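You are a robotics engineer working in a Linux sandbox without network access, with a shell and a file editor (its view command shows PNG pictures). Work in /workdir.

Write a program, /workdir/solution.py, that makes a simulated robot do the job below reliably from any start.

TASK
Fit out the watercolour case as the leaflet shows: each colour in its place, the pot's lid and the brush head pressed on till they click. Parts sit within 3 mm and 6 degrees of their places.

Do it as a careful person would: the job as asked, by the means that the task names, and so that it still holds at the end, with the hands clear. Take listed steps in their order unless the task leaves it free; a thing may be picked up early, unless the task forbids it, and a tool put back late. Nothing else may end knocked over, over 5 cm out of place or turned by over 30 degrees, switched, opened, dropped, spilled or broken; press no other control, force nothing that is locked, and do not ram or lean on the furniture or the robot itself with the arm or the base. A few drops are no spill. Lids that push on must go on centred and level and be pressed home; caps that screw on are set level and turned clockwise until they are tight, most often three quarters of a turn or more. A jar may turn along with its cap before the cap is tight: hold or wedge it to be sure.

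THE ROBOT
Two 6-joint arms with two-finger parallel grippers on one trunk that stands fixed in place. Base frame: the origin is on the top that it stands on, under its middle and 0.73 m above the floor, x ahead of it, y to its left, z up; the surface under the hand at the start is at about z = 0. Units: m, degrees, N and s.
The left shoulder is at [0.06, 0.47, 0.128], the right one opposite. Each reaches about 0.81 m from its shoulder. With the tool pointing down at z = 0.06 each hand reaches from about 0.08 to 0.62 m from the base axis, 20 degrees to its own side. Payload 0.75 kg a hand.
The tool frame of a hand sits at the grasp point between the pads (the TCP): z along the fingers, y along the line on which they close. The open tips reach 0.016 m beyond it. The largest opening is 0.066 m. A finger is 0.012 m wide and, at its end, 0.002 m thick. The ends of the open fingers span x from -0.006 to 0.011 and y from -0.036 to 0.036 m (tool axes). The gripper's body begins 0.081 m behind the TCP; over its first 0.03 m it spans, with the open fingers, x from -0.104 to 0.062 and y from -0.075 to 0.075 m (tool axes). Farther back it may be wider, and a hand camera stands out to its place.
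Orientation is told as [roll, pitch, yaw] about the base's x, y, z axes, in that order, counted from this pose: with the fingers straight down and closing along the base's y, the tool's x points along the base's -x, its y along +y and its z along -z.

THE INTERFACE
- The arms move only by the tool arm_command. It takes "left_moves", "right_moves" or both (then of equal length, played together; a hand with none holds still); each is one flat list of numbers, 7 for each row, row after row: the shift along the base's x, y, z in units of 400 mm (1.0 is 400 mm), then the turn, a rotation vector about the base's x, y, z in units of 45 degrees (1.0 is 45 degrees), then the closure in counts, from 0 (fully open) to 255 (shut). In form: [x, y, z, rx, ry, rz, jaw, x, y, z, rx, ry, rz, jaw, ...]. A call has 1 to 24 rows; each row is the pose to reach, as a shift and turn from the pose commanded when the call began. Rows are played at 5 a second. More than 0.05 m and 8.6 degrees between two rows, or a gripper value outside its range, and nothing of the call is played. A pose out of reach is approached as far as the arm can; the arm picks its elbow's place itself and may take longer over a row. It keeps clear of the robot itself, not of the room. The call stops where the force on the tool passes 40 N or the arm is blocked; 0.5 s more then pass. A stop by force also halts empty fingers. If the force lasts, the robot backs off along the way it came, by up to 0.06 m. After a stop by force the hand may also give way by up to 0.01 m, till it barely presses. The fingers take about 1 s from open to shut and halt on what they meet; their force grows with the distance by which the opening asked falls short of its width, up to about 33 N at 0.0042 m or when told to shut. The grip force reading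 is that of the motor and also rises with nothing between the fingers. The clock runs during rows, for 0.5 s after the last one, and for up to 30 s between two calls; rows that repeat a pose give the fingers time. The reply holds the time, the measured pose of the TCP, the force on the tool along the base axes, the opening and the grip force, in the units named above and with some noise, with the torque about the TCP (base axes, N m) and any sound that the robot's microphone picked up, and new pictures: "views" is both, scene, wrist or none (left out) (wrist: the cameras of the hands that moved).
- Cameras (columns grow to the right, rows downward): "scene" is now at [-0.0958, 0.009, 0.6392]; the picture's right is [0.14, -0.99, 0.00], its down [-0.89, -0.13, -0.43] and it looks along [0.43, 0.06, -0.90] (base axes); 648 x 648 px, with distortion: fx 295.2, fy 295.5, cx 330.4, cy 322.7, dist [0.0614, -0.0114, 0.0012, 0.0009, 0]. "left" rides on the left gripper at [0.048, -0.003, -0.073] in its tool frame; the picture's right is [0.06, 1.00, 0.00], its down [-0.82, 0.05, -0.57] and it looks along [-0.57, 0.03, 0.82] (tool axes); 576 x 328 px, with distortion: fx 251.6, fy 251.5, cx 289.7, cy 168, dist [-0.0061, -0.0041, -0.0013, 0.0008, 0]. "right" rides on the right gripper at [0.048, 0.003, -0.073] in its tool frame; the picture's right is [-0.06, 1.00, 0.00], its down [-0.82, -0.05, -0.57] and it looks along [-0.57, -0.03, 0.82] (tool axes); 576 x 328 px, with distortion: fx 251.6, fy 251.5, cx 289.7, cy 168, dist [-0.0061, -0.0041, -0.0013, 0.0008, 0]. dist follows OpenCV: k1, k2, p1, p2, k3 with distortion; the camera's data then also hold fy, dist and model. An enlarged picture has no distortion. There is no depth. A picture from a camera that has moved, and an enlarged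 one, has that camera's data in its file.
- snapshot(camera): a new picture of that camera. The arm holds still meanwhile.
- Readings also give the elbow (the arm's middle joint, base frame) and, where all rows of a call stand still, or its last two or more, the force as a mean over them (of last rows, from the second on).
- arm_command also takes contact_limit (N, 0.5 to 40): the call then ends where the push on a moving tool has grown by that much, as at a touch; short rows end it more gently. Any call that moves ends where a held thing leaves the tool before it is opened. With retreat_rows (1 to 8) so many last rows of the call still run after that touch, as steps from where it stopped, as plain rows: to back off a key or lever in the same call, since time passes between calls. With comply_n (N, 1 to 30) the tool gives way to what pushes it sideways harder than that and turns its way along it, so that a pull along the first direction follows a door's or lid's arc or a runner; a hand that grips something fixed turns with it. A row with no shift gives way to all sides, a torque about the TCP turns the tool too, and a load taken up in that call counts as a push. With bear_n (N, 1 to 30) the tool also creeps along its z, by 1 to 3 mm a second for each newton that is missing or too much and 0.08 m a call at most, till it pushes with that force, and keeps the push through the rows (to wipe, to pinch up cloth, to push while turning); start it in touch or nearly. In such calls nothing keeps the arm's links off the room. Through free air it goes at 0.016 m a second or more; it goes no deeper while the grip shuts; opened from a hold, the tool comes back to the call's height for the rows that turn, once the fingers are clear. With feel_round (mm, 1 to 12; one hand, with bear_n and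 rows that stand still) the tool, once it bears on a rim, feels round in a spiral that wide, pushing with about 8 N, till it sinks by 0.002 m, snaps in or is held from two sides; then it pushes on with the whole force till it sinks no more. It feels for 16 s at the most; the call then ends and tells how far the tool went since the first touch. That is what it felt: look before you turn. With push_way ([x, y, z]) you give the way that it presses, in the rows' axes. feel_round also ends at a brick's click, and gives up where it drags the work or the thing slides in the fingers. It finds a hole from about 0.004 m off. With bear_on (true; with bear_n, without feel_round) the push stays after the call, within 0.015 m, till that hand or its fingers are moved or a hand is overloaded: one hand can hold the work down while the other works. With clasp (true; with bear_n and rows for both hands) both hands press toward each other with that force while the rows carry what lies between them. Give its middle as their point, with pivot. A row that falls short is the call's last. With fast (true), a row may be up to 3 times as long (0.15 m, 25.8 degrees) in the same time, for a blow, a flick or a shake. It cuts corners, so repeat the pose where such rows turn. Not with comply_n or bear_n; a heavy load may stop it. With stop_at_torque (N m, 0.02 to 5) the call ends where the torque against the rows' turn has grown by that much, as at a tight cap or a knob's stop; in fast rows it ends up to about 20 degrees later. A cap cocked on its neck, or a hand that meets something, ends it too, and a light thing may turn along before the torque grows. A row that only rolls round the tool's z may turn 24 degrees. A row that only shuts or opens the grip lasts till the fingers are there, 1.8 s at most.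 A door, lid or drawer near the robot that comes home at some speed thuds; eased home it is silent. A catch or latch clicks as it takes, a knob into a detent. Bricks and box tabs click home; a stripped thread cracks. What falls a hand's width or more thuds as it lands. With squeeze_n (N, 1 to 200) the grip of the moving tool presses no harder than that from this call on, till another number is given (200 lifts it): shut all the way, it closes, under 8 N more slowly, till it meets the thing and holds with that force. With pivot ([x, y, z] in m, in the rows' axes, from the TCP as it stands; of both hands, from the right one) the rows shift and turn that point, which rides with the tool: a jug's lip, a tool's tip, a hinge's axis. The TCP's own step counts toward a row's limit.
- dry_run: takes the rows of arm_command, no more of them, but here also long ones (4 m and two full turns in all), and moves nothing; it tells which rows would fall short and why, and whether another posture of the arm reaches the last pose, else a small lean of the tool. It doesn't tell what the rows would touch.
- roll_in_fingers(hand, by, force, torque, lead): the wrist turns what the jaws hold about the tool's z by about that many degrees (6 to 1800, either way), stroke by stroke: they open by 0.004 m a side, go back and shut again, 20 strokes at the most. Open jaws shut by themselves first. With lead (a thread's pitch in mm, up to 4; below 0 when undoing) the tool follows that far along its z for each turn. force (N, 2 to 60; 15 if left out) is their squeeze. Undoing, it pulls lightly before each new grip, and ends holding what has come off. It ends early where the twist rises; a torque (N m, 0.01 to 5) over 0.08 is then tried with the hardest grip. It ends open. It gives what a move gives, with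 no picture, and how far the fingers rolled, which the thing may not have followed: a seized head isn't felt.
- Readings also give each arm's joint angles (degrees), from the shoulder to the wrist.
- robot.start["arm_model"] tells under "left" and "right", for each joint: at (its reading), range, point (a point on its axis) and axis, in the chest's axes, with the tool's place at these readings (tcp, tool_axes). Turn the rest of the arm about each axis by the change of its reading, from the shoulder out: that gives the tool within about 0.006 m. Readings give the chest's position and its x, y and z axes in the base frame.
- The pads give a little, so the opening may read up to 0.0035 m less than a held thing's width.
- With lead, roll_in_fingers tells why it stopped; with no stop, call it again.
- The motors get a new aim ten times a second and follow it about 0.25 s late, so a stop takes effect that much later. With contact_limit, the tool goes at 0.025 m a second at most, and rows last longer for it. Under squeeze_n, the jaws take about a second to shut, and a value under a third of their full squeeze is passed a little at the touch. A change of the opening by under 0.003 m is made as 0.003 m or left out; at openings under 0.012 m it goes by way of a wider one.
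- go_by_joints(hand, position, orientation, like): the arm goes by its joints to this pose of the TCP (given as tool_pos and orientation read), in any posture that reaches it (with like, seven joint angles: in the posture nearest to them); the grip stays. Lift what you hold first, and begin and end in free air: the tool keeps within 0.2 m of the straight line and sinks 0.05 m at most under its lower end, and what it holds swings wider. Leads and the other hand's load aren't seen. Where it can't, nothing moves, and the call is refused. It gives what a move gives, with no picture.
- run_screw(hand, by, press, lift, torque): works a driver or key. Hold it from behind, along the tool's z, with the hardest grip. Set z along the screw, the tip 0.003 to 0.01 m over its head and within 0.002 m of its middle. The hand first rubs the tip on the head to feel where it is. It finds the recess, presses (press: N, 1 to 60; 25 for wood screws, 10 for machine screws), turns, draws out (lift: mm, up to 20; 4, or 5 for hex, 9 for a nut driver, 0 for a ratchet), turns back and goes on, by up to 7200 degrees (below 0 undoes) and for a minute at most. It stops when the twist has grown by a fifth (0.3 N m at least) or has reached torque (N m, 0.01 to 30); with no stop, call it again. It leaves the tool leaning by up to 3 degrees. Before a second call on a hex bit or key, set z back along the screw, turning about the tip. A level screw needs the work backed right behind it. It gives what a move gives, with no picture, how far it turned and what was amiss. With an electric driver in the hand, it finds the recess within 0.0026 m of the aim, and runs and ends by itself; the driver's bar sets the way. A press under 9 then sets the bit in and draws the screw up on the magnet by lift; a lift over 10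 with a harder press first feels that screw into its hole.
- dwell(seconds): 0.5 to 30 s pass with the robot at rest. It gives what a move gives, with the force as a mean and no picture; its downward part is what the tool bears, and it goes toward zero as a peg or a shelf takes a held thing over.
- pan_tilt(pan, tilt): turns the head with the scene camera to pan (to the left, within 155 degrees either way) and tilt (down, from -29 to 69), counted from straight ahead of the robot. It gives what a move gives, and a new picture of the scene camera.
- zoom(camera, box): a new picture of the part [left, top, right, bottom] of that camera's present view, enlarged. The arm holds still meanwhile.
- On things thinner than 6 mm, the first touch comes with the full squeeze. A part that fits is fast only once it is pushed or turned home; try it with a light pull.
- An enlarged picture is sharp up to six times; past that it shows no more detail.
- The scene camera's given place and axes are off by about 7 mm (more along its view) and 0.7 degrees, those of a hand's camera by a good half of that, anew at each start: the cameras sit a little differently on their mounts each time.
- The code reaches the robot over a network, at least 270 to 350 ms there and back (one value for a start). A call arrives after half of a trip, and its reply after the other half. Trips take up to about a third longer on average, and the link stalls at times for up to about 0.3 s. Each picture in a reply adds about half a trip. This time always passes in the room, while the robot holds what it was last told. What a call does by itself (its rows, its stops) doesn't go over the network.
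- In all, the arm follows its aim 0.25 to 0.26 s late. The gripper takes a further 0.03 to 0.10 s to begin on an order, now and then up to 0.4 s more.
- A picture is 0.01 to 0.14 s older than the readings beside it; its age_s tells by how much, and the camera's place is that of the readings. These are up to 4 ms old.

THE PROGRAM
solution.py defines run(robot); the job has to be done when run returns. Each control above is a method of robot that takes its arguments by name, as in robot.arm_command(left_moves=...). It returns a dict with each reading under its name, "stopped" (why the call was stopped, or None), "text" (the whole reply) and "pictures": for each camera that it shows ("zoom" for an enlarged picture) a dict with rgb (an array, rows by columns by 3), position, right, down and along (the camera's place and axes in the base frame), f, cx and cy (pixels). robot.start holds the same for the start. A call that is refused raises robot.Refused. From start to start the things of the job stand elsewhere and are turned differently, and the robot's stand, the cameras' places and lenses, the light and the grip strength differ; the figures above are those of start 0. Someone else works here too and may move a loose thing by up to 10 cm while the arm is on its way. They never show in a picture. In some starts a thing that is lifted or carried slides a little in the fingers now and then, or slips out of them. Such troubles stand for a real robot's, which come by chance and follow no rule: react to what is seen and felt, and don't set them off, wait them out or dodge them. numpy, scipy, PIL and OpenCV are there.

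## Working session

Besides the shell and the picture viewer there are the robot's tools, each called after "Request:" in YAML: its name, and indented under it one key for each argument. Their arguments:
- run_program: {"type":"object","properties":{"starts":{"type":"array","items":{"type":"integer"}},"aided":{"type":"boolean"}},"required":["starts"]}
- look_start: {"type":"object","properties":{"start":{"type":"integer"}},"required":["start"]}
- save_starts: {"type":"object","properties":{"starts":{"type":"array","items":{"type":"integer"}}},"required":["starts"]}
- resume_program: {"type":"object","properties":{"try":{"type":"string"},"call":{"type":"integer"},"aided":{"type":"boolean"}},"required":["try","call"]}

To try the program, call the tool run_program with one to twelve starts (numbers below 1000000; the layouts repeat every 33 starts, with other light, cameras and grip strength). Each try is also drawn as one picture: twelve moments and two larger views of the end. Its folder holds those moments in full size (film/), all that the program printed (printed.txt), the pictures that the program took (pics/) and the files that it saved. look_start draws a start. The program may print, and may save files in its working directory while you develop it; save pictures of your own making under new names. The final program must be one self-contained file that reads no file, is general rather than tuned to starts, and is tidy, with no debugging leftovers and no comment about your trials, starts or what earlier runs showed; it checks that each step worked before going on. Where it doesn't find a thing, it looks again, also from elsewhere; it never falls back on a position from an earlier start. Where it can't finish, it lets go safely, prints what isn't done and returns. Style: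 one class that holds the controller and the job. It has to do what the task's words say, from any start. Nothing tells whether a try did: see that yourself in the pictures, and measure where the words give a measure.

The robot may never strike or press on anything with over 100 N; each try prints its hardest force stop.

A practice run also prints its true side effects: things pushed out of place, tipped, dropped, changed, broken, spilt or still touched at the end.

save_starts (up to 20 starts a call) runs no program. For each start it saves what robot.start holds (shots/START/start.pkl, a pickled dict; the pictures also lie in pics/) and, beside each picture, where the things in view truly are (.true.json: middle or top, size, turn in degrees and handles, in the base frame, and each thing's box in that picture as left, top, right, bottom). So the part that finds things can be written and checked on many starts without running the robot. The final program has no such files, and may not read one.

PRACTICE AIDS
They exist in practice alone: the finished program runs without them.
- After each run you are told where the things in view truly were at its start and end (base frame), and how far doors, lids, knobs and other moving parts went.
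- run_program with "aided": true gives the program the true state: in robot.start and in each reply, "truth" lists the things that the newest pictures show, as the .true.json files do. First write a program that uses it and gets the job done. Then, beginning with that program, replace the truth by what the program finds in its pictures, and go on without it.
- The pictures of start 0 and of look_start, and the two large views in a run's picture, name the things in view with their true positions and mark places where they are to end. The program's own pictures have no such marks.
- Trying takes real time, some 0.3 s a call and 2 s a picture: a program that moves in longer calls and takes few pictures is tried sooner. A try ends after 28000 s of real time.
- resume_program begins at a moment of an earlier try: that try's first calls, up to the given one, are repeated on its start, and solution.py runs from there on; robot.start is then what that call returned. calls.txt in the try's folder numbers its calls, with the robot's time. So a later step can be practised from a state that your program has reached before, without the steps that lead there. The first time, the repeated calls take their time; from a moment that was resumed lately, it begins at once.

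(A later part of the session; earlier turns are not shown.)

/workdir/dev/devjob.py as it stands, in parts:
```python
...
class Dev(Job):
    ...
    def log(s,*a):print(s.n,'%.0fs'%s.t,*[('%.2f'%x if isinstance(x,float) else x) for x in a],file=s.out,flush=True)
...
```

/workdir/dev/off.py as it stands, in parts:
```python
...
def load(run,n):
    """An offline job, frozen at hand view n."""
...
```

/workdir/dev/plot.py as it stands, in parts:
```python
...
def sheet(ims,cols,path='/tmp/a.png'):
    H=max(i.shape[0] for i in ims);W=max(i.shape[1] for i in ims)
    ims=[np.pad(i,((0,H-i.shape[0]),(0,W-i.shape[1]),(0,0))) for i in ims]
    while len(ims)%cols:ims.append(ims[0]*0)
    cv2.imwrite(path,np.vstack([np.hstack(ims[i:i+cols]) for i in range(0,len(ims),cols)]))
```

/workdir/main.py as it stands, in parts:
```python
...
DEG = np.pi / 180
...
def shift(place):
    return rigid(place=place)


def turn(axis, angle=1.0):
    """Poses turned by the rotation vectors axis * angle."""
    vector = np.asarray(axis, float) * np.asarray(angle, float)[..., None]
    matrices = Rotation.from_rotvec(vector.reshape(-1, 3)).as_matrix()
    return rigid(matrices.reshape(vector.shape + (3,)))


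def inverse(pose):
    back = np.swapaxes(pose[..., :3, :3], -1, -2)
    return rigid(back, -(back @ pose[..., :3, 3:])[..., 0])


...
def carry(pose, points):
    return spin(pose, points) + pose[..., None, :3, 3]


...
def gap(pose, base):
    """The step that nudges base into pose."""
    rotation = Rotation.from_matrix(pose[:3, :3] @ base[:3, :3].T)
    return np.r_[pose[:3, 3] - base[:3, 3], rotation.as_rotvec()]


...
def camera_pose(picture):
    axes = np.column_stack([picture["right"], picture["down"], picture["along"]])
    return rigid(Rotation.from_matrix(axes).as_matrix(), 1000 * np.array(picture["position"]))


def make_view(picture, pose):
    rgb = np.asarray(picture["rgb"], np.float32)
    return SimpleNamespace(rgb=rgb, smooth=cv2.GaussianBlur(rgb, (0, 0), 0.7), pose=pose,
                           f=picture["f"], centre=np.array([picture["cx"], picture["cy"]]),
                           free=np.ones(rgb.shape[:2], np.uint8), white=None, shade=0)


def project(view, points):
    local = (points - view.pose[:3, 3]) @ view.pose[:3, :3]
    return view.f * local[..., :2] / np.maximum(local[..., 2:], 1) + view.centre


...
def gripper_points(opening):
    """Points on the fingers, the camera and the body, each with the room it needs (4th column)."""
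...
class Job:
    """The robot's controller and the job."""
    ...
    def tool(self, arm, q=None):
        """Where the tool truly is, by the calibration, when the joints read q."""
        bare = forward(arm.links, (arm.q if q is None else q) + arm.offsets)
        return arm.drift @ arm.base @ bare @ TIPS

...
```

```bash
cd /workdir; ls runs | tail -9; for r in runs/034_*; do echo "== $r"; grep -hE "TROUBLE|SHORT|STOPPED|EXC|END|CHECK.*False|REVIEW.*False|NOT HOME" $r/log.txt | cut -c1-220; done
```

```text
033_start8
034_start0
034_start1
034_start10
034_start35
034_start37
034_start40
034_start42
034_start5
== runs/034_start0
209 1750s END real 1283 cpu 162 []
== runs/034_start1
182 1279s END real 1031 cpu 75 []
== runs/034_start10
19 210s TROUBLE the fingers closed to 0 mm on the carrier
148 1389s   NOT HOME [ 0.4 -0.3  7.5 -0.3 -0.5 -0.1]
193 1617s END real 1271 cpu 143 []
== runs/034_start35
24 249s STOPPED stopped in row 7 (left hand): the force on the tool passed its limit at 47 N (the readings are from after the stop); the commanded pose is now the measured one
24 249s TROUBLE stopped in row 7 (left hand): the force on the tool passed its limit at 47 N (the readings are from after the stop); the commanded pose is now the measured one
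28 356s STOPPED stopped in row 8 (left hand): the force on the tool passed its limit at 40 N (the readings are from after the stop); the commanded pose is now the measured one
28 356s TROUBLE stopped in row 8 (left hand): the force on the tool passed its limit at 40 N (the readings are from after the stop); the commanded pose is now the measured one
36 491s STOPPED stopped in row 17 (left hand): the force on the tool passed its limit at 47 N (the readings are from after the stop); the commanded pose is now the measured one
36 491s TROUBLE stopped in row 17 (left hand): the force on the tool passed its limit at 47 N (the readings are from after the stop); the commanded pose is now the measured one
221 1912s END real 1529 cpu 291 []
== runs/034_start37
61 526s CHECK pink False 0.85 [ 0.4 -4.  -0.9  0.4 -0.2  0.1] pink brown 2.93
185 1311s END real 1068 cpu 98 []
== runs/034_start40
35 439s TROUBLE the far carrier doesn't go in
145 1346s   NOT HOME [ 0.5  2.1  3.4  0.7 -0.2 -0.2]
147 1372s   NOT HOME [ 0.6  1.4  3.3  0.6 -0.2  0.1]
149 1373s TROUBLE the dish sits badly in the hand
149 1387s SHORT ['right hand out of reach, approached as far as the arm can: row 2 (row 2: joint 5 at its end (1 is at the shoulder); short by 0.007 m and 8.0 degrees)'] [ 75.  63.  24. -12. 125. 127.]
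149 1387s TROUBLE the right hand can't get there
149 1390s SHORT ['right hand out of reach, approached as far as the arm can: row 3 (row 3: joint 5 at its end (1 is at the shoulder); short by 0.009 m and 0.0 degrees)'] [ 75.  62.  25. -13. 126. 127.]
149 1390s TROUBLE the right hand can't get there
149 1393s SHORT ['right hand out of reach, approached as far as the arm can: row 3 (row 3: joint 5 at its end (1 is at the shoulder); short by 0.008 m and 0.0 degrees)'] [ 75.  61.  26. -13. 126. 127.]
149 1393s TROUBLE the right hand can't get there
149 1398s SHORT ['right hand out of reach, approached as far as the arm can: row 3 (row 3: joint 5 at its end (1 is at the shoulder); short by 0.008 m and 0.0 degrees)'] [ 75.  61.  26. -13. 126. 126.]
149 1398s TROUBLE the right hand can't get there
149 1403s SHORT ['right hand out of reach, approached as far as the arm can: row 3 (row 3: joint 5 at its end (1 is at the shoulder); short by 0.007 m and 0.0 degrees)'] [ 76.  60.  28. -13. 125. 126.]
149 1403s TROUBLE the right hand can't get there
149 1403s EXC 'too many troubles'
149 1403s END real 1165 cpu 125 ['dish', 'block', 'pot', 'lid', 'brush handle', 'brush head']
== runs/034_start42
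53 663s TROUBLE the near carrier doesn't go in
71 891s TROUBLE the fingers closed to 0 mm on the pan
98 1178s TROUBLE the pan is not where it was
115 1400s TROUBLE the pan is not where it was
138 1601s TROUBLE the fingers can't get at the brown
210 2279s   NOT HOME [ 2.6  0.1  3.5 -0.1 -0.6 -0.2]
214 2318s   NOT HOME [ 0.3  0.   3.3 -0.3 -0.   0.1]
275 2662s END real 2379 cpu 459 []
== runs/034_start5
211 1817s END real 1364 cpu 163 []
```

```bash
cd /workdir; grep -nE "^(1[4-5][0-9]) " runs/034_start40/log.txt | cut -c1-200 | head -70
```

```text
254:140 1297s CHECK black True 0.75 [-0.3  0.3 -0.7 -0.4 -0.1  0.1] black grey 1.16
255:140 1297s state 681
256:140 1297s == plan dish right final 9.54 lean [37. 37.] [505. -79.  21.] [304. 165.  40.]
257:141 1310s refind 0.74 [-1.1 -0.   0.4  0.4  0.4  0. ]
258:141 1325s took 48.70 50.00
259:142 1330s   grasp 0.54 [-2.23 -0.04  1.94  0.02 -0.32 -0.01]
260:143 1330s   reg 0.33 0.33 [ 1.36  1.14  0.03  0.01 -0.02 -0.11]
261:144 1333s   grasp 0.55 [ 0.04  0.15 -0.04 -0.25 -0.14  0.19]
262:145 1333s   reg 0.27 0.27 [ 1.31  1.52 -0.19 -0.03 -0.03 -0.01]
263:145 1340s   plunge False 3 h 4.4 [-0.5  0.1 -0.3  0.2  0.4] -> [-1.   0.5  6.3] f [ -5. -11.   2.]
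264:145 1344s   rub 2.20 [ 0.2  1.   4.   0.1 -0.1 -0.1] f [ 4. 10.  5.]
265:145 1346s   lower -0.80 [ 0.2   1.03  4.05 -0.09] -> [ 0.54  2.1   3.36  0.66 -0.16 -0.17] f [1. 4. 5.]
266:145 1346s   NOT HOME [ 0.5  2.1  3.4  0.7 -0.2 -0.2]
267:146 1350s   grasp 0.54 [ 0.59  0.02 -1.43 -0.42  7.62  0.37]
268:147 1350s   reg 0.27 0.27 [ 1.29  1.78 -0.19 -0.08 -0.04  0.01]
269:147 1355s   plunge False 2 h 4.1 [ 0.3 -0.3 -0.1  0.   0.1] -> [0.3 0.7 6.5] f [-1. -3.  4.]
270:147 1360s   rub 2.20 [-0.1  0.2  5.5  0.1 -0.2  0.1] f [-0.  1.  3.]
271:147 1365s   rub 3 [-0.1 -0.   4.7 -0.   0.  -0. ] f [0. 3. 3.]
272:147 1370s   rub 3.80 [ 0.2 -0.3  3.4 -0.1 -0.1  0. ] f [3. 7. 5.]
273:147 1372s   lower -0.80 [ 0.21 -0.26  3.36  0.04] -> [ 0.63  1.43  3.31  0.57 -0.21  0.08] f [1. 0. 3.]
274:147 1372s   NOT HOME [ 0.6  1.4  3.3  0.6 -0.2  0.1]
275:148 1373s   grasp 0.55 [-0.95  0.   -0.18 -1.    6.92  0.75]
276:149 1373s   reg 0.27 0.27 [ 1.25  1.67 -0.01 -0.11 -0.05 -0.12]
277:149 1373s TROUBLE the dish sits badly in the hand
278:149 1387s SHORT ['right hand out of reach, approached as far as the arm can: row 2 (row 2: joint 5 at its end (1 is at the shoulder); short by 0.007 m and 8.0 degrees)'] [ 75.  63.  24. -12. 125. 
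279:149 1387s TROUBLE the right hand can't get there
280:149 1390s SHORT ['right hand out of reach, approached as far as the arm can: row 3 (row 3: joint 5 at its end (1 is at the shoulder); short by 0.009 m and 0.0 degrees)'] [ 75.  62.  25. -13. 126. 
281:149 1390s TROUBLE the right hand can't get there
282:149 1393s SHORT ['right hand out of reach, approached as far as the arm can: row 3 (row 3: joint 5 at its end (1 is at the shoulder); short by 0.008 m and 0.0 degrees)'] [ 75.  61.  26. -13. 126. 
283:149 1393s TROUBLE the right hand can't get there
284:149 1398s SHORT ['right hand out of reach, approached as far as the arm can: row 3 (row 3: joint 5 at its end (1 is at the shoulder); short by 0.008 m and 0.0 degrees)'] [ 75.  61.  26. -13. 126. 
285:149 1398s TROUBLE the right hand can't get there
286:149 1403s SHORT ['right hand out of reach, approached as far as the arm can: row 3 (row 3: joint 5 at its end (1 is at the shoulder); short by 0.007 m and 0.0 degrees)'] [ 76.  60.  28. -13. 125. 
287:149 1403s TROUBLE the right hand can't get there
288:149 1403s EXC 'too many troubles'
289:149 1403s END real 1165 cpu 125 ['dish', 'block', 'pot', 'lid', 'brush handle', 'brush head']
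```

```bash
cd /workdir; grep -E "^(20[4-9]|21[0-9]|22[0-3]) " runs/034_start42/log.txt | cut -c1-170 | head -80; grep -E "REVIEW dish|CHECK dish" runs/034_*/log.txt | cut -c1-150
```

```text
204 2229s   reg 0.34 0.66 [ 0.81  0.27 -0.55 -0.22  0.38 -0.03] base [-0.49  0.43  0.11]
205 2229s CHECK brown True 0.84 [-0.1  0.6 -0.  -0.  -0.5 -0.1] brown beige 1.04
205 2229s state 1136
205 2229s == plan dish left final 2.67 lean [8. 7.] [170. -92.   9.] [303. 166.  40.]
206 2236s refind 0.67 [1.4 0.6 1.  0.2 0.1 0. ]
206 2249s took 49.00 50.00
207 2255s   grasp 0.77 [ 1.03 -0.03  0.15 -0.07 -0.05  0.01]
208 2255s   reg 0.31 0.31 [ 1.04  0.23 -0.25 -0.03  0.   -0.01]
209 2261s   grasp 0.74 [ 0.02  0.01 -0.04 -0.06  0.03  0.01]
210 2261s   reg 0.29 0.29 [ 0.92  0.44 -0.57 -0.09  0.01 -0.22]
210 2272s   plunge False 6 h 5.4 [ 0.2 -0.5  0.1  0.5 -0.6] -> [ 1.6 -0.4  5.2] f [-2.  5.  4.]
210 2277s   rub 2.20 [ 2.1  1.1  4.2  0.3 -0.5 -0.2] f [ 2. -2.  3.]
210 2279s   lower -0.80 [ 2.05  1.01  4.17 -0.21] -> [ 2.63  0.11  3.47 -0.08 -0.64 -0.15] f [ 0.  1. 10.]
210 2279s   NOT HOME [ 2.6  0.1  3.5 -0.1 -0.6 -0.2]
211 2282s   grasp 0.79 [-0.31  0.01 -0.32 -0.13 -5.23  0.01]
212 2282s   reg 0.29 0.29 [ 0.98  0.45 -0.62 -0.14  0.02 -0.32]
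212 2295s   plunge False 7 h 4.3 [ 0.9 -0.5  0.4 -0.5 -0.3] -> [ 1.7 -0.7  7. ] f [-2.  4.  8.]
212 2300s   rub 2.20 [-0.4 -0.5  5.2 -0.2  0.5  0.3] f [ 1. -0.  3.]
212 2305s   rub 3 [ 0.6  0.2  4.4 -0.1  0.1  0.3] f [ 2. -1.  4.]
212 2309s   rub 3.80 [ 0.7  0.4  4.3 -0.1  0.1  0.1] f [ 2. -1.  4.]
212 2314s   rub 4.60 [ 0.6  0.3  4.3 -0.1  0.1  0.2] f [ 2. -0.  6.]
213 2314s   grasp 0.80 [-0.52  0.03 -0.45 -1.   -8.98  0.03]
214 2314s   reg 0.33 0.33 [ 0.26  0.47 -1.38 -0.13 -0.   -0.12]
214 2318s   lower -0.80 [-2.47 -0.25  3.8   0.44] -> [ 0.28  0.01  3.29 -0.28 -0.01  0.05] f [-1.  3. 12.]
214 2318s   NOT HOME [ 0.3  0.   3.3 -0.3 -0.   0.1]
215 2319s   grasp 0.78 [-0.36 -0.01 -0.39  0.32 -8.03  0.32]
216 2319s   reg 0.37 0.37 [-0.33  1.97 -5.25 -0.08 -0.05  0.  ]
216 2327s   plunge True 4 h 1.8 [-0.1 -0.4  0.  -0.1  0.4] -> [-0.7 -0.1  3.1] f [-2.  4.  2.]
216 2329s   lower -0.80 [-0.62 -0.12  3.12  0.36] -> [ 0.04 -0.87  2.1  -0.32 -0.18  0.67] f [ 0. -4. 10.]
216 2331s   lower -4.80 [ 0.04 -0.87  2.1   0.67] -> [ 0.12 -0.73  1.7  -0.42 -0.23  0.15] f [-4.  3. 11.]
217 2338s   reg 0.45 0.45 [-0.89  2.02 -4.56 -0.02 -0.03  0.07]
218 2338s CHECK dish True 0.70 [-2.   0.1  0.3 -0.4  0.1 -0.1]
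218 2338s state 1195
218 2338s == plan block left final 1.05 lean [0. 0.] [204.  86.  23.] [303.  90.  41.]
219 2343s refind 0.72 [ 0.6 -0.3  1.1 -0.2 -0.1 -0. ]
219 2357s took 27.40 32.00
220 2360s   grasp 0.51 [ 1.02  2.06 -0.29 -0.13 -1.88  0.06]
221 2360s   reg 0.52 0.52 [ 0.26  0.41 -0.74 -0.11  0.11  0.1 ]
222 2363s   grasp 0.53 [ 0.02 -0.02  0.05 -0.18 -0.33 -0.13]
223 2363s   reg 0.55 0.55 [ 0.33  0.37 -0.62 -0.22  0.17  0.13]
223 2370s   plunge False 3 h 3.8 [ 0.4 -0.1 -0.4  0.1 -0.3] -> [-0.2  0.1  6.3] f [-0.  1.  5.]
223 2374s   rub 2.20 [ 1.5  2.   2.6  0.4 -0.2 -0. ] f [ 2. -0.  0.]
223 2376s   lower -0.50 [ 1.44  1.89  2.57 -0.01] -> [ 0.8   0.55  0.55 -0.05 -0.24  0.03] f [ 1. -1.  6.]
runs/034_start0/log.txt:151 1397s CHECK dish True 0.79 [-0.4 -0.7  0.7  0.3  0.1  0. ]
runs/034_start0/log.txt:205 1750s REVIEW dish True 0.83 [-0.2 -0.5  0.2  0.2 -0.6  0. ]
runs/034_start1/log.txt:127 989s CHECK dish True 0.84 [-0.2  0.1  0.8  0.1  0.1 -0.1]
runs/034_start1/log.txt:178 1279s REVIEW dish True 0.83 [ 0.2  0.3  0.3  0.2 -0.5  0. ]
runs/034_start10/log.txt:134 1304s CHECK dish True 0.80 [ 1.  -0.1  1.5 -0.3  0.3 -0. ]
runs/034_start10/log.txt:189 1617s REVIEW dish True 0.82 [ 0.6 -0.3  0.2  0.3 -0.5  0. ]
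runs/034_start35/log.txt:162 1580s CHECK dish True 0.78 [ 0.1 -0.5  1.7 -0.4  0.   0. ]
runs/034_start35/log.txt:217 1912s REVIEW dish True 0.84 [ 0.3 -0.3  0.2  0.2 -0.6  0. ]
runs/034_start37/log.txt:128 963s CHECK dish True 0.81 [ 1.  -0.3  2.3 -0.8 -1.9  0.1]
runs/034_start37/log.txt:181 1311s REVIEW dish True 0.84 [ 0.8 -0.2  0.9 -0.4 -2.6  0. ]
runs/034_start42/log.txt:218 2338s CHECK dish True 0.70 [-2.   0.1  0.3 -0.4  0.1 -0.1]
runs/034_start42/log.txt:271 2662s REVIEW dish True 0.54 [ 0.6 -1.2  0.8 -1.   0.4 -0. ]
runs/034_start5/log.txt:150 1426s CHECK dish True 0.86 [-0.7  0.3  1.1  0.   0.1 -0. ]
runs/034_start5/log.txt:207 1817s REVIEW dish True 0.82 [-0.5  0.3  0.1  0.3 -0.6  0. ]
```

```bash
cd /workdir/dev; cat s.py; ls ../runs/034_start42/dbg | grep -E "^(20[7-9]|21[0-8]|271)" | grep png; python3 s.py 034_start42 3 0.8 208_reg 209_grasp 210_reg 211_grasp 214_reg 215_grasp 216_reg 217_reg 218_check 272_check 271_check
```

```text
import sys,glob,cv2,os
sys.path.insert(0,'/workdir/dev')
from plot import sheet
run=sorted(glob.glob('/workdir/runs/'+sys.argv[1]+'*'))[0];F=[]
for a in sys.argv[4:]:F+=sorted(glob.glob(f'{run}/dbg/*{a}*.png'))
sc=float(sys.argv[3]);print([os.path.basename(f) for f in F])
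sheet([cv2.resize(cv2.imread(f),None,fx=sc,fy=sc,interpolation=cv2.INTER_AREA) for f in F],int(sys.argv[2]))
207_grasp.png
208_register.png
209_grasp.png
210_register.png
211_grasp.png
212_register.png
213_grasp.png
214_register.png
215_grasp.png
216_register.png
217_register.png
218_check.png
271_check.png
['208_register.png', '209_grasp.png', '210_register.png', '211_grasp.png', '214_register.png', '215_grasp.png', '216_register.png', '217_register.png', '218_check.png', '272_check.png', '271_check.png']
```

View /tmp/a.png

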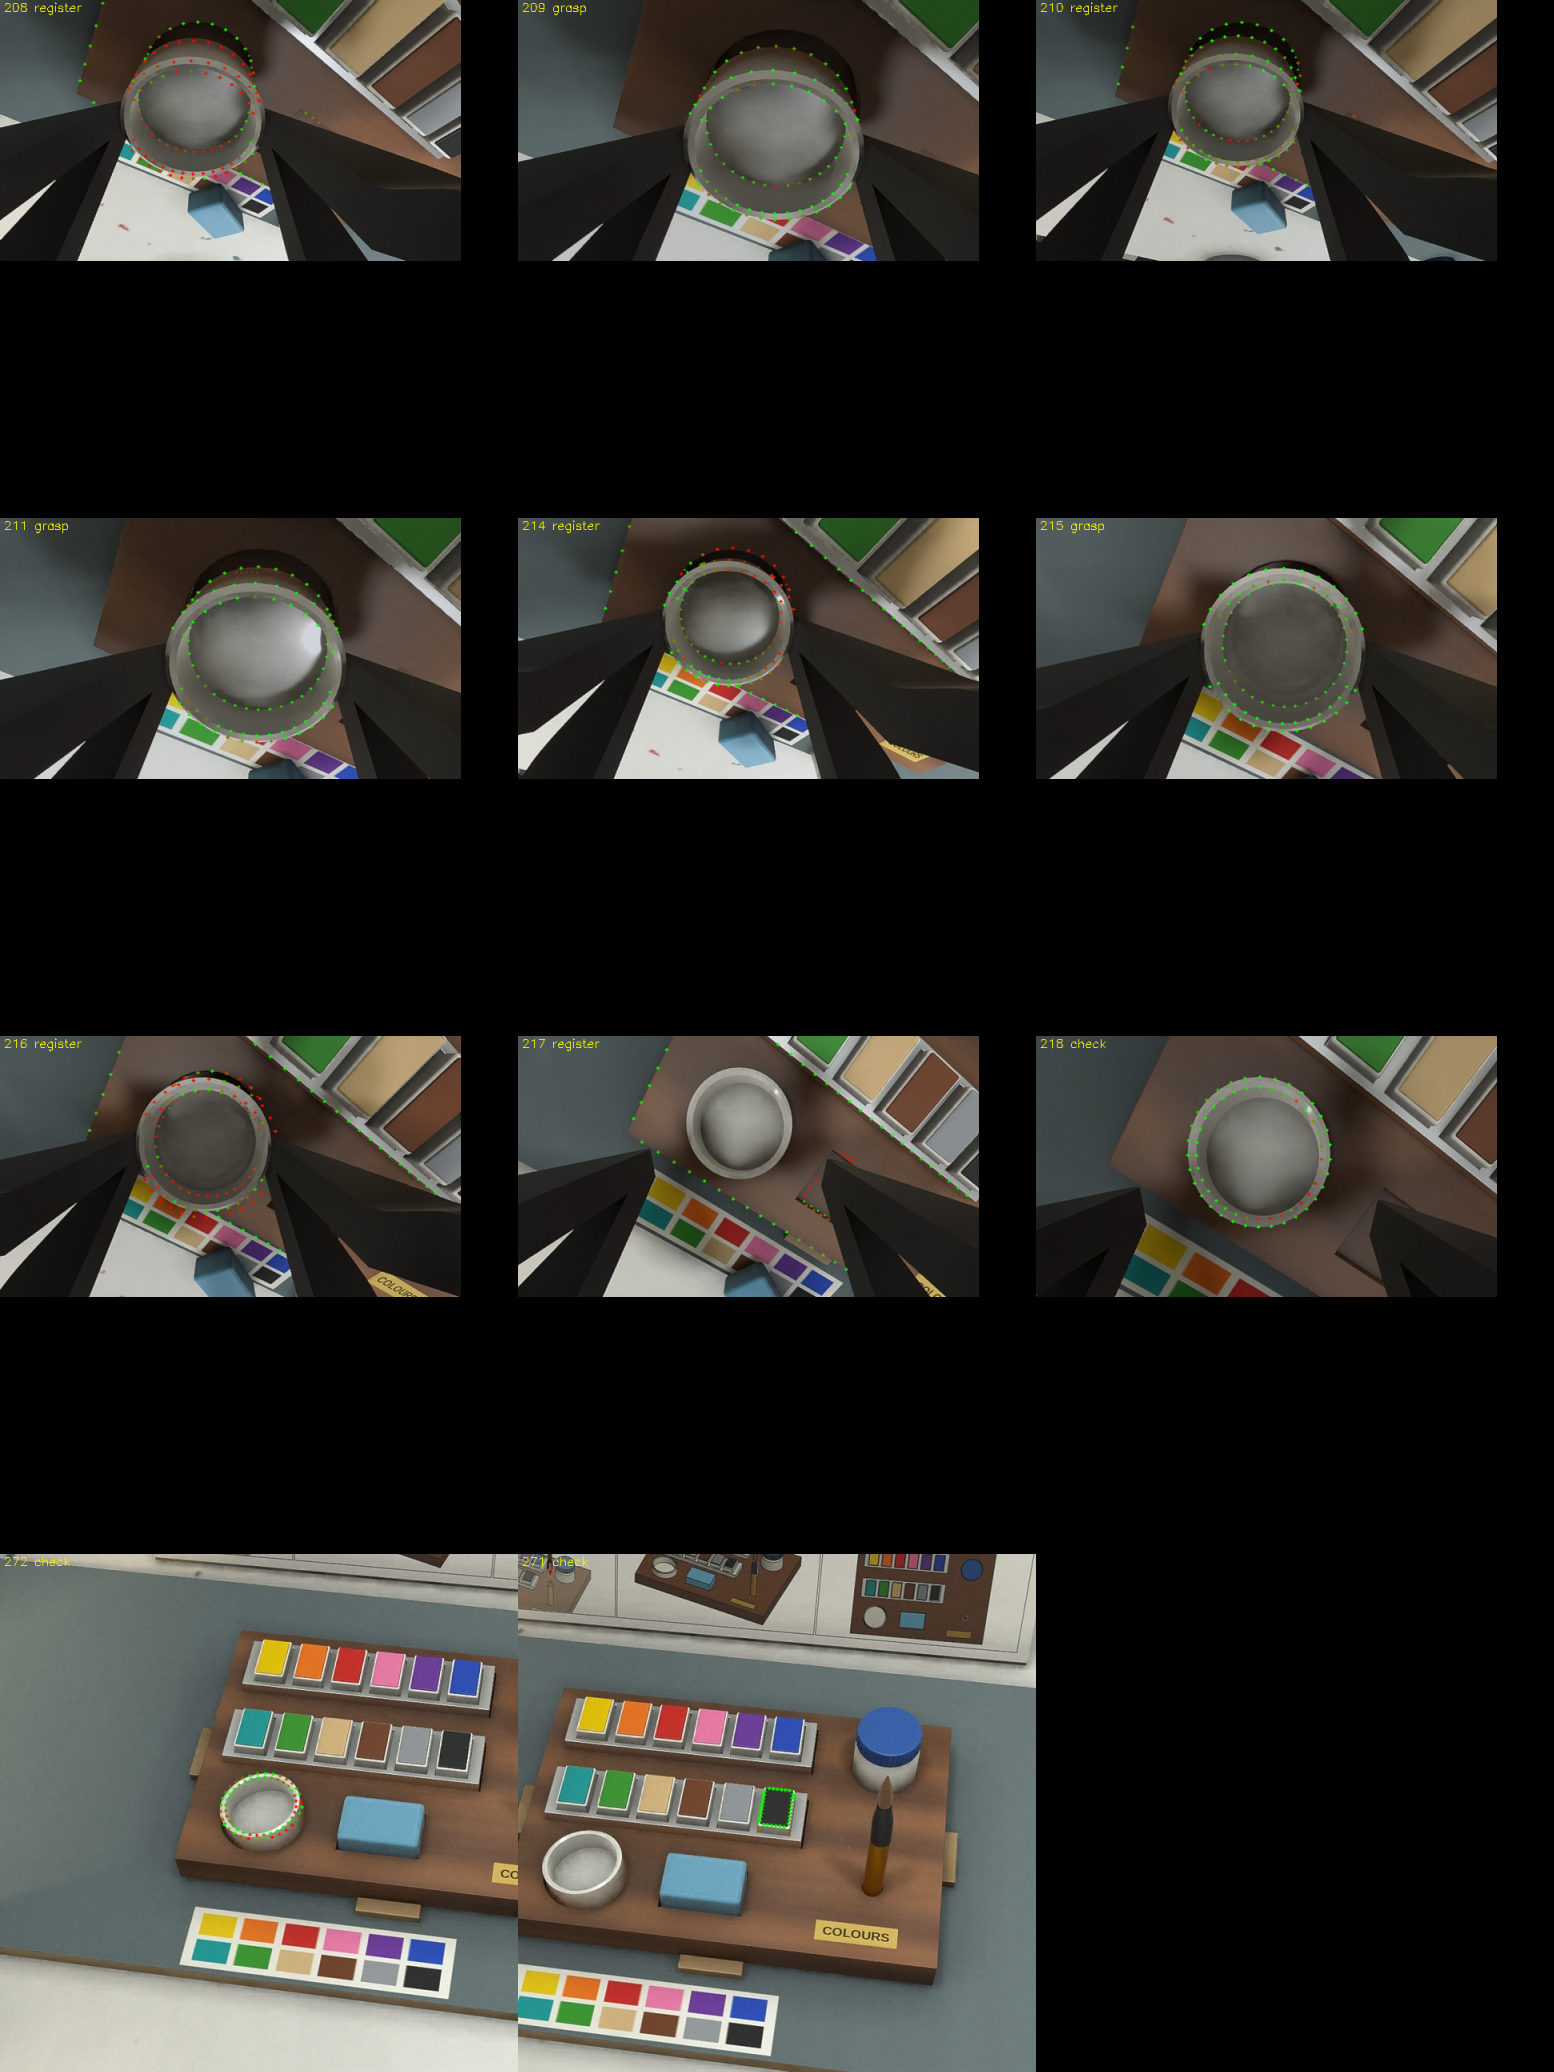

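```bash
cd /workdir; grep -E "^(1[6-9]|2[0-9]|3[0-9]|4[0-2]) " runs/034_start35/log.txt | cut -c1-190 | head -70
```

```text
17 163s inspect [244.29 501.17   7.  ] [('pan', 0.7, array([247.44, 502.11,   6.68]), np.float64(1.0))]
18 169s inspect [356.17 483.62  19.05] [('pan', 0.81, array([361.64, 485.98,  16.85]), np.float64(0.7))]
19 176s inspect [613.39 341.65   7.07] []
20 191s inspect [ 489.6  -349.03   19.9 ] []
21 207s inspect [530.47 269.66  17.2 ] []
22 219s inspect [599.54 354.34   7.04] []
23 225s inspect [617.36 354.6    7.07] []
24 249s STOPPED stopped in row 7 (left hand): the force on the tool passed its limit at 47 N (the readings are from after the stop); the commanded pose is now the measured one
24 249s TROUBLE stopped in row 7 (left hand): the force on the tool passed its limit at 47 N (the readings are from after the stop); the commanded pose is now the measured one
25 312s inspect [247.44 502.11   6.68] [('pan', 0.81, array([247.93, 502.09,   7.27]), np.float64(1.0))]
26 316s inspect [361.64 485.98  16.85] [('pan', 0.77, array([361.74, 485.41,  16.07]), np.float64(0.7))]
27 330s inspect [ 489.08 -349.07   19.85] []
28 345s inspect [620.04 345.2    7.07] []
28 356s STOPPED stopped in row 8 (left hand): the force on the tool passed its limit at 40 N (the readings are from after the stop); the commanded pose is now the measured one
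28 356s TROUBLE stopped in row 8 (left hand): the force on the tool passed its limit at 40 N (the readings are from after the stop); the commanded pose is now the measured one
29 417s inspect [247.93 502.09   7.27] [('pan', 0.7, array([247.38, 502.12,   7.19]), np.float64(1.0))]
30 422s inspect [361.74 485.41  16.07] [('pan', 0.81, array([361.7 , 485.88,  16.86]), np.float64(0.69))]
32 440s inspect [537.51  -0.92   6.94] []
32 440s inspect [536.38  10.43  14.72] []
33 448s inspect [619.77 343.66   7.04] []
34 461s inspect [ 490.11 -349.12   19.75] []
35 477s inspect [186.47 181.06  15.64] []
36 483s inspect [533.84 195.4   15.01] []
36 491s STOPPED stopped in row 17 (left hand): the force on the tool passed its limit at 47 N (the readings are from after the stop); the commanded pose is now the measured one
36 491s TROUBLE stopped in row 17 (left hand): the force on the tool passed its limit at 47 N (the readings are from after the stop); the commanded pose is now the measured one
37 555s inspect [247.38 502.12   7.19] [('pan', 0.71, array([247.79, 502.2 ,   6.97]), np.float64(1.0))]
38 560s inspect [361.7  485.88  16.86] [('pan', 0.76, array([361.81, 485.03,  13.71]), np.float64(0.8))]
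39 577s inspect [ 488.59 -349.22   19.6 ] []
40 595s inspect [526.94 309.03  19.7 ] []
41 602s inspect [183.85 182.88  18.48] []
42 609s inspect [249.54 171.25  19.08] []
```

```bash
cd /workdir/dev; python3 s.py 034_start35 3 0.8 02[2-9]_ 03[0-6]_ 
```

```text
['022_inspect.png', '023_inspect.png', '025_inspect.png', '026_inspect.png', '027_inspect.png', '028_inspect.png', '029_inspect.png', '030_inspect.png', '032_inspect.png', '033_inspect.png', '034_inspect.png', '035_inspect.png', '036_inspect.png']
```

View /tmp/a.png

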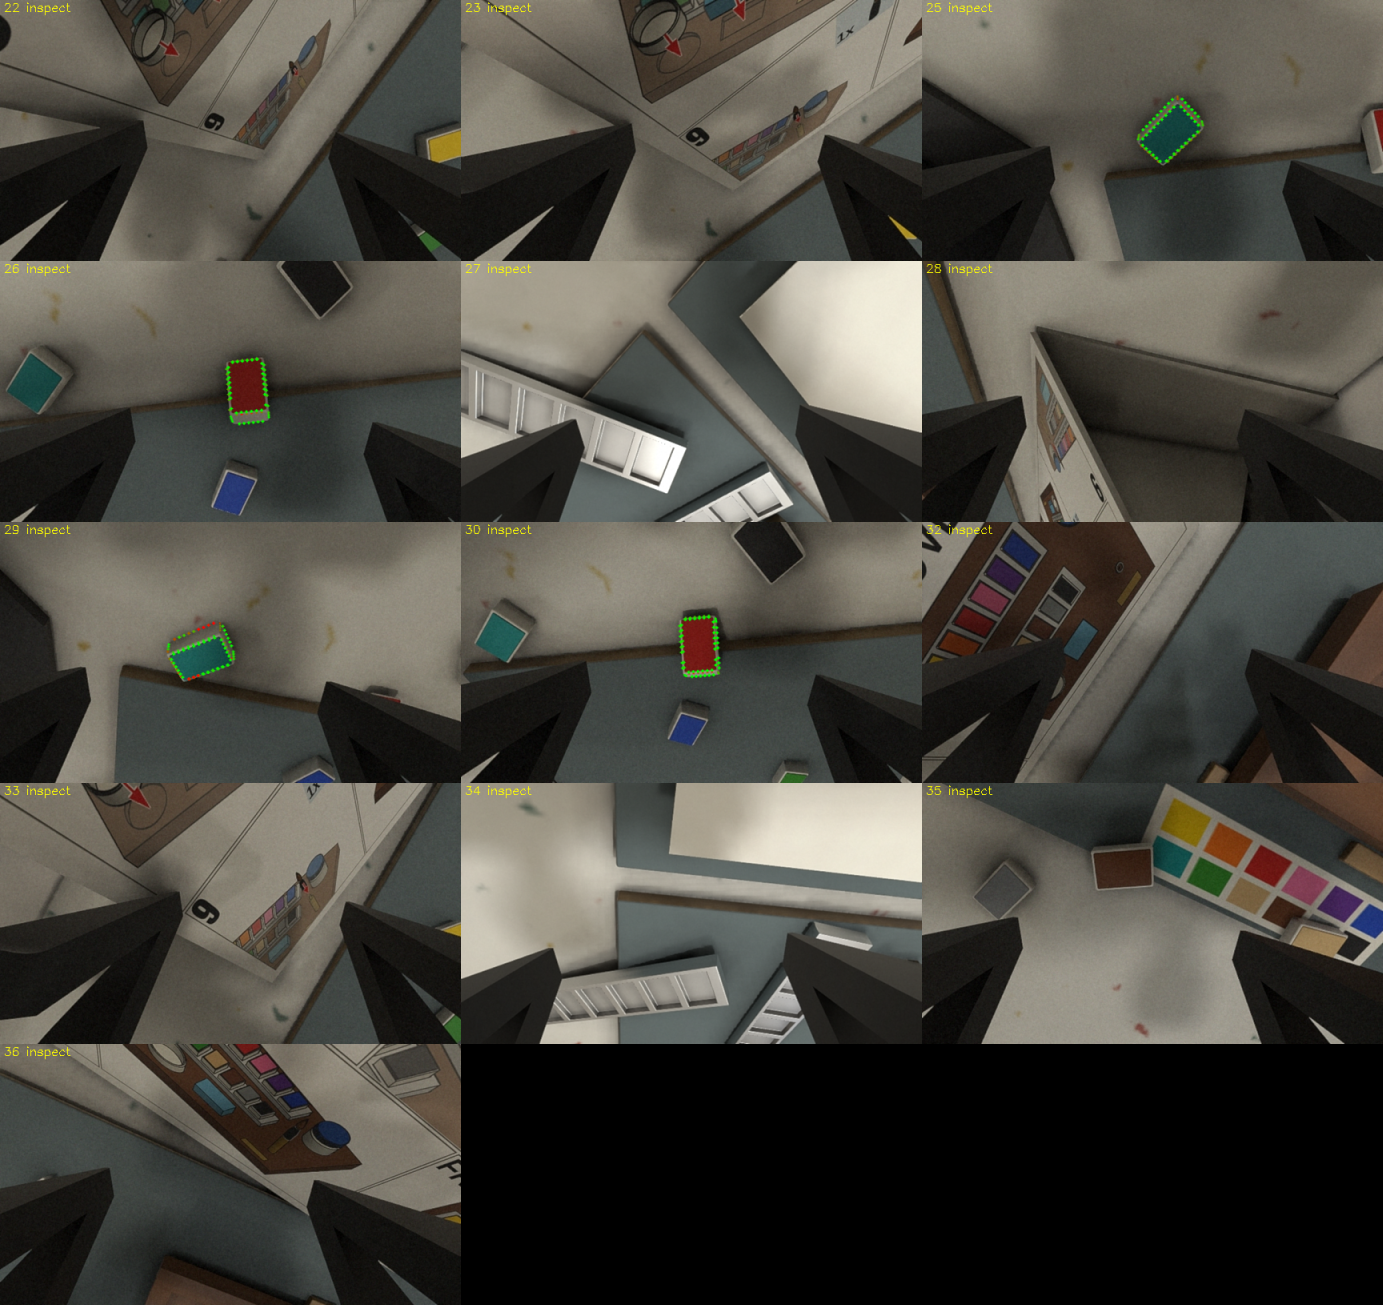

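```bash
cd /workdir/dev; cat off.py; cat > t13.py <<'E'
import pickle,sys
sys.path.insert(0,'/workdir')
from devjob import *
L=pickle.load(open('../runs/034_start35/log.pkl','rb'))
print(L['case'][:3,3],gap(L['case'],np.eye(4))[5]/DEG)
arms={a['name']:SimpleNamespace(**a) for a in L['arms']}
J=Job.__new__(Job)
P=L['pics']
for i,p in enumerate(P):
    if p['stopped']:
        a=arms[p['arm']];a.drift=np.eye(4)
        for k in('q0','q','aim'):
            T=J.tool(a,p[k]);print(k,(p[k]/DEG).round(),T[:3,3].round(),'z',T[:3,2].round(2),'x',T[:3,0].round(2))
        print(p['f'],p['m'],p['rows'])
        T=J.tool(a,p['q']);pts=carry(inverse(L['case'])@T,gripper_points(66)[:,:3]);print('case frame: max x',pts[pts[:,0].argmax()].round(),'tool pt',gripper_points(66)[pts[:,0].argmax()])
        print('wrist',(inverse(L['case'])@T@shift(-(a.links.hand+16)*Z))[:3,3].round(),a.links.hand)
E
python3 t13.py; ls ../runs/034_start35/film | head -20
```

```text
import sys,glob,os
os.environ['OMP_NUM_THREADS']=os.environ['OPENBLAS_NUM_THREADS']='1'
sys.path.insert(0,'/workdir');sys.path.insert(0,'/workdir/dev')
from devjob import *
from plot import sheet
def rundir(run):return sorted(glob.glob('/workdir/runs/'+run+'*'))[0]
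def load(run,n):
    """An offline job, frozen at hand view n."""
    p=pickle.load(open(f'{rundir(run)}/dbg/{n:03d}.pkl','rb'))
    J=Job.__new__(Job);J.things=[SimpleNamespace(shape=MODELS[m],pose=q) for m,q in p['things']]
    J.board,J.case=J.things[:2];J.places=leaflet(J.case);J.casts=p['casts'];J.grasps={m.name:grasps(m) for m in PARTS} if 0 else None
    for pl in J.places:
        if 'placed' in p:
            if p['placed'].get(pl.name):pl.thing=J.things[p['placed'][pl.name][0]]
        elif pl.base.thing:
            pl.thing=next((t for t in J.things if t.shape is pl.shape and np.linalg.norm((t.pose-J.seat(pl))[:3,3])<1.5),None)
    v=make_view(dict(rgb=p['rgb'],f=p['f'],cx=p['centre'][0],cy=p['centre'][1]),p['pose'])
    v.free=np.unpackbits(p['free'])[:v.free.size].reshape(v.free.shape).copy()
    v.shade=.45;J.doubts=[];J.p=p;J.view=v;J.look_at=lambda *a,**k:J.balance(v,p['camera']);J.tool=lambda arm,q=None:arm.drift@inverse(p.get('drift',np.eye(4)))@p['tool']
    J.arm=SimpleNamespace(name=p['camera'],opening=p['opening'],grasp=p['grasp'],drift=p.get('drift',np.eye(4)),held=None)
    if p['held']:
        c=[t for t in J.things if t.shape.name==p['held'] and all(t is not pl.thing for pl in J.places)]
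        J.arm.held=min(c,key=lambda t:np.linalg.norm((t.pose-p['tool'])[:3,3]))
    return J
def nearest(J,name=None):
    T=J.p['tool'];c=[t for t in J.things[2:] if name in(None,t.shape.name)]
    return min(c,key=lambda t:np.linalg.norm((inverse(T)@t.pose)[:3,3]*[1,1,.1]))
def numbers(run,kind):return sorted(int(os.path.basename(f)[:-len(kind)-5]) for f in glob.glob(f'{rundir(run)}/dbg/*_{kind}.png'))
[360.82  68.01  26.  ] -0.07431464233048812
q0 [ -5.  27.  75. -14.  78.  96.] [539. 370.  95.] z [-0.05 -0.24 -0.97] x [ 0.16  0.96 -0.25]
q [ -1.  30.  76. -32.  70. -90.] [575. 331.  94.] z [ 0.07 -0.52 -0.85] x [ 0.11 -0.84  0.52]
aim [ -1.  33.  76. -31.  67. -90.] [585. 344.  67.] z [ 0.1  -0.49 -0.87] x [ 0.15 -0.85  0.5 ]
[-5.1, 0.5, 5.2] [0.04, -0.2, 0.13] 31
case frame: max x [288. 275. 181.] tool pt [ 58.   -75.   -97.     7.76]
wrist [198. 375. 252.] 199.72766458355238
q0 [  6.  38.  63. -29.  77.  91.] [608. 410.  83.] z [ 0.09 -0.48 -0.87] x [-0.15  0.86 -0.49]
q [  -9.   29.   68.   -9.   70. -140.] [598. 335. 116.] z [ 0.17 -0.2  -0.97] x [ 0.65 -0.71  0.26]
aim [  -8.   31.   65.   -8.   68. -148.] [618. 345. 115.] z [ 0.22 -0.17 -0.96] x [ 0.74 -0.62  0.28]
[2.7, -1.2, 6.0] [0.1, 0.11, 0.19] 32
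case frame: max x [313. 295. 199.] tool pt [ 58.   -75.   -97.     7.76]
wrist [199. 309. 299.] 199.72766458355238
q0 [-35.  29.  70.  14.  72. 120.] [530. 199. 113.] z [ 0.24  0.09 -0.97] x [0.9  0.34 0.26]
q [  2.  33.  70. -28.  79.  92.] [573. 377.  88.] z [-0.   -0.47 -0.88] x [-0.08  0.88 -0.47]
aim [  6.  37.  63. -30.  77.  90.] [613. 409.  94.] z [ 0.11 -0.49 -0.86] x [-0.14  0.85 -0.51]
[-0.1, 3.7, 6.2] [-0.09, 0.13, 0.11] 17
case frame: max x [296. 304. 269.] tool pt [-108.   75. -180.   12.]
wrist [213. 411. 253.] 199.72766458355238
00_0s.png
01_37s.png
02_96s.png
03_183s.png
04_295s.png
05_475s.png
06_664s.png
07_1021s.png
08_1196s.png
09_1401s.png
10_1726s.png
11_1922s.png
```

```bash
cd /workdir/runs/034_start35; python3 -c "
import cv2
a=cv2.imread('film/04_295s.png');print(a.shape);b=cv2.imread('film/05_475s.png')
import numpy as np
cv2.imwrite('/tmp/a.png',np.hstack([a,b]))"; ls pics | head -5; ls pics | wc -l; grep -n "stopped\|force" calls.txt | head -5; sed -n 60,64p calls.txt | cut -c1-200
```

```text
(400, 640, 3)
000_left.json
000_left.png
000_right.json
000_right.png
000_scene.json
626
60 149.2 s zoom
61 149.8 s zoom
62 150.3 s zoom
63 150.8 s zoom
64 151.4 s zoom
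```

View /tmp/a.png

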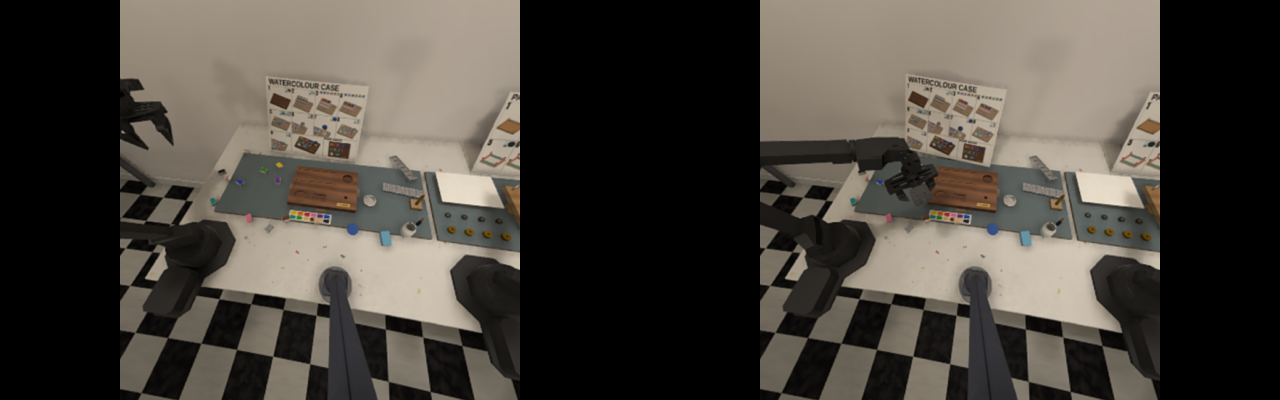

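```bash
cd /workdir; ls shots; ls shots/0 shots/0/pics; cat dev/sv.py; cat dev/plot.py | head -40
```

```text
0
1
10
11
2
3
4
5
6
7
8
9
shots/0:
pics
start.pkl

shots/0/pics:
000_left.json
000_left.png
000_left.true.json
000_right.json
000_right.png
000_right.true.json
000_scene.json
000_scene.png
000_scene.true.json
"""offline scene survey on saved tiles"""
from off import *
import data
def job(i):
    d=data.load(i);J=Job.__new__(Job);J.scene_pose=d['scene'];J.casts={}
    J.case=SimpleNamespace(shape=CASE,pose=d['case']);J.board=SimpleNamespace(shape=BOARD,pose=d['board']);J.things=[J.board,J.case];J.places=leaflet(J.case);J.doubts=[];J.phantoms=[]
    J.balance(make_view([p for p in d['pics'] if p['tag']=='case'][-1]['pic'],d['scene']),'scene')
    return J,[(J.balance(v,'scene'),c) for v,c in data.tiles(d)],data.truth_of(d)
kind=lambda n:'carrier' if 'carrier' in n else 'pan' if 'pan' in n else n.split()[-1]
if __name__=='__main__':
  for i in map(int,sys.argv[1:]) if sys.argv[1:] else data.survey_logs():
    J,V,tr=job(i);t0=time.time();doubt=J.collect(V,135);print('---',i,'%.0fs'%(time.time()-t0),'missing',{m.name:J.missing(m) for m in PARTS if J.missing(m)},'doubts',len(doubt))
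    used=[]
    for n,p,tilt,yaw in tr:
        if kind(n) not in('pan','carrier','dish','block'):continue
        C=[t for t in J.things+doubt if t.shape.name==kind(n) and np.linalg.norm(t.pose[:3,3]-p)<(30 if 'carr' in n else 15)]
        if not C:print('  ',n,'MISSING',p.round(),tilt);continue
        t=best_of(C);used.append(t);e=t.pose[:3,3]-p;tl=np.degrees(np.arccos(t.pose[2,2]));rank=[k for k,o in enumerate(doubt) if o is t]
        if rank or np.abs(e).max()>2.5 or abs(tl-tilt)>5:print('  ',n,'doubt',rank,'s%.2f m%.2f'%(t.score,t.match),e.round(1),'tilt',tilt,round(tl))
    for t in J.things[2:]:
        if t.shape.name in('pan','carrier','dish','block') and all(t is not u for u in used):print('   FALSE',t.shape.name,round(t.score,2),t.pose[:3,3].round())
    for t in J.things[2:]+doubt:t.tile=[k for k,(v,c) in enumerate(V) if v is t.view][0]
    Pk(open(f'/tmp/sv{i}.pk','wb')).dump((J.things,doubt))
import numpy as np,cv2
COL=[(200,0,0),(0,150,0),(0,0,220),(200,120,0),(150,0,150),(0,150,150),(0,0,0)]
def plot(series,title='',size=(420,300),lines=True,lim=None):
    W,H=size;im=np.full((H,W,3),255,np.uint8)
    xs=np.concatenate([np.asarray(s[0],float) for s in series]);ys=np.concatenate([np.asarray(s[1],float) for s in series])
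    x0,x1,y0,y1=lim or (xs.min(),xs.max()+1e-9,ys.min(),ys.max()+1e-9)
    f=lambda x,y:(int(35+(x-x0)/(x1-x0)*(W-45)),int(H-20-(y-y0)/(y1-y0)*(H-40)))
    for t in np.linspace(y0,y1,5):
        cv2.line(im,f(x0,t),f(x1,t),(220,220,220));cv2.putText(im,f'{t:.3g}',(0,f(x0,t)[1]),0,.35,(0,0,0))
    for t in np.linspace(x0,x1,5):
        cv2.line(im,f(t,y0),f(t,y1),(220,220,220));cv2.putText(im,f'{t:.3g}',(f(t,y0)[0]-10,H-5),0,.35,(0,0,0))
    for i,(x,y) in enumerate(series):
        P=[f(a,b) for a,b in zip(x,y)]
        for p in P:cv2.circle(im,p,2,COL[i%7][::-1],-1)
        if lines:cv2.polylines(im,[np.array(P)],False,COL[i%7][::-1])
    cv2.putText(im,title,(40,12),0,.45,(0,0,0));return im
def sheet(ims,cols,path='/tmp/a.png'):
    H=max(i.shape[0] for i in ims);W=max(i.shape[1] for i in ims)
    ims=[np.pad(i,((0,H-i.shape[0]),(0,W-i.shape[1]),(0,0))) for i in ims]
    while len(ims)%cols:ims.append(ims[0]*0)
    cv2.imwrite(path,np.vstack([np.hstack(ims[i:i+cols]) for i in range(0,len(ims),cols)]))
```

```bash
cd /workdir/dev; cat > t14.py <<'E'
from off import *
ims=[]
for r in sorted(glob.glob('../runs/034_*'))+sorted(glob.glob('../runs/033_start[368]'))+['../runs/033_start11']:
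    L=pickle.load(open(r+'/log.pkl','rb'));pic=L['start']['pictures']['scene']
    v=make_view(pic,camera_pose(pic));im=np.ascontiguousarray(pic['rgb'][...,::-1])
    K=np.array([[pic['f'],0,pic['cx']],[0,pic['f'],pic['cy']],[0,0,1]])
    im=cv2.undistort(im,K,np.array(pic['dist']));im=cv2.resize(im,None,fx=2,fy=2,interpolation=cv2.INTER_CUBIC)
    foot=L['case']@shift(-26*Z)
    P=carry(foot@shift((195,12,0))@turn(Y,30*DEG),np.array([[0,-212,0],[0,212,0],[0,212,400],[0,-212,400.]]))
    cv2.polylines(im,[(project(v,P)*2).astype(np.int32)],True,(0,0,255),1)
    P=carry(L['case'],np.array([[-95,-136,11],[95,-136,11],[95,136,11],[-95,136,11.]]))
    cv2.polylines(im,[(project(v,P)*2).astype(np.int32)],True,(0,255,0),1)
    im=im[100:700,250:1150].copy();cv2.putText(im,r[-8:]+str(L['case'][:2,3].round()),(5,20),0,.7,(0,255,255),2);ims.append(cv2.resize(im,None,fx=.6,fy=.6,interpolation=cv2.INTER_AREA))
sheet(ims,3)
E
python3 t14.py
```

```text
(no output)
```

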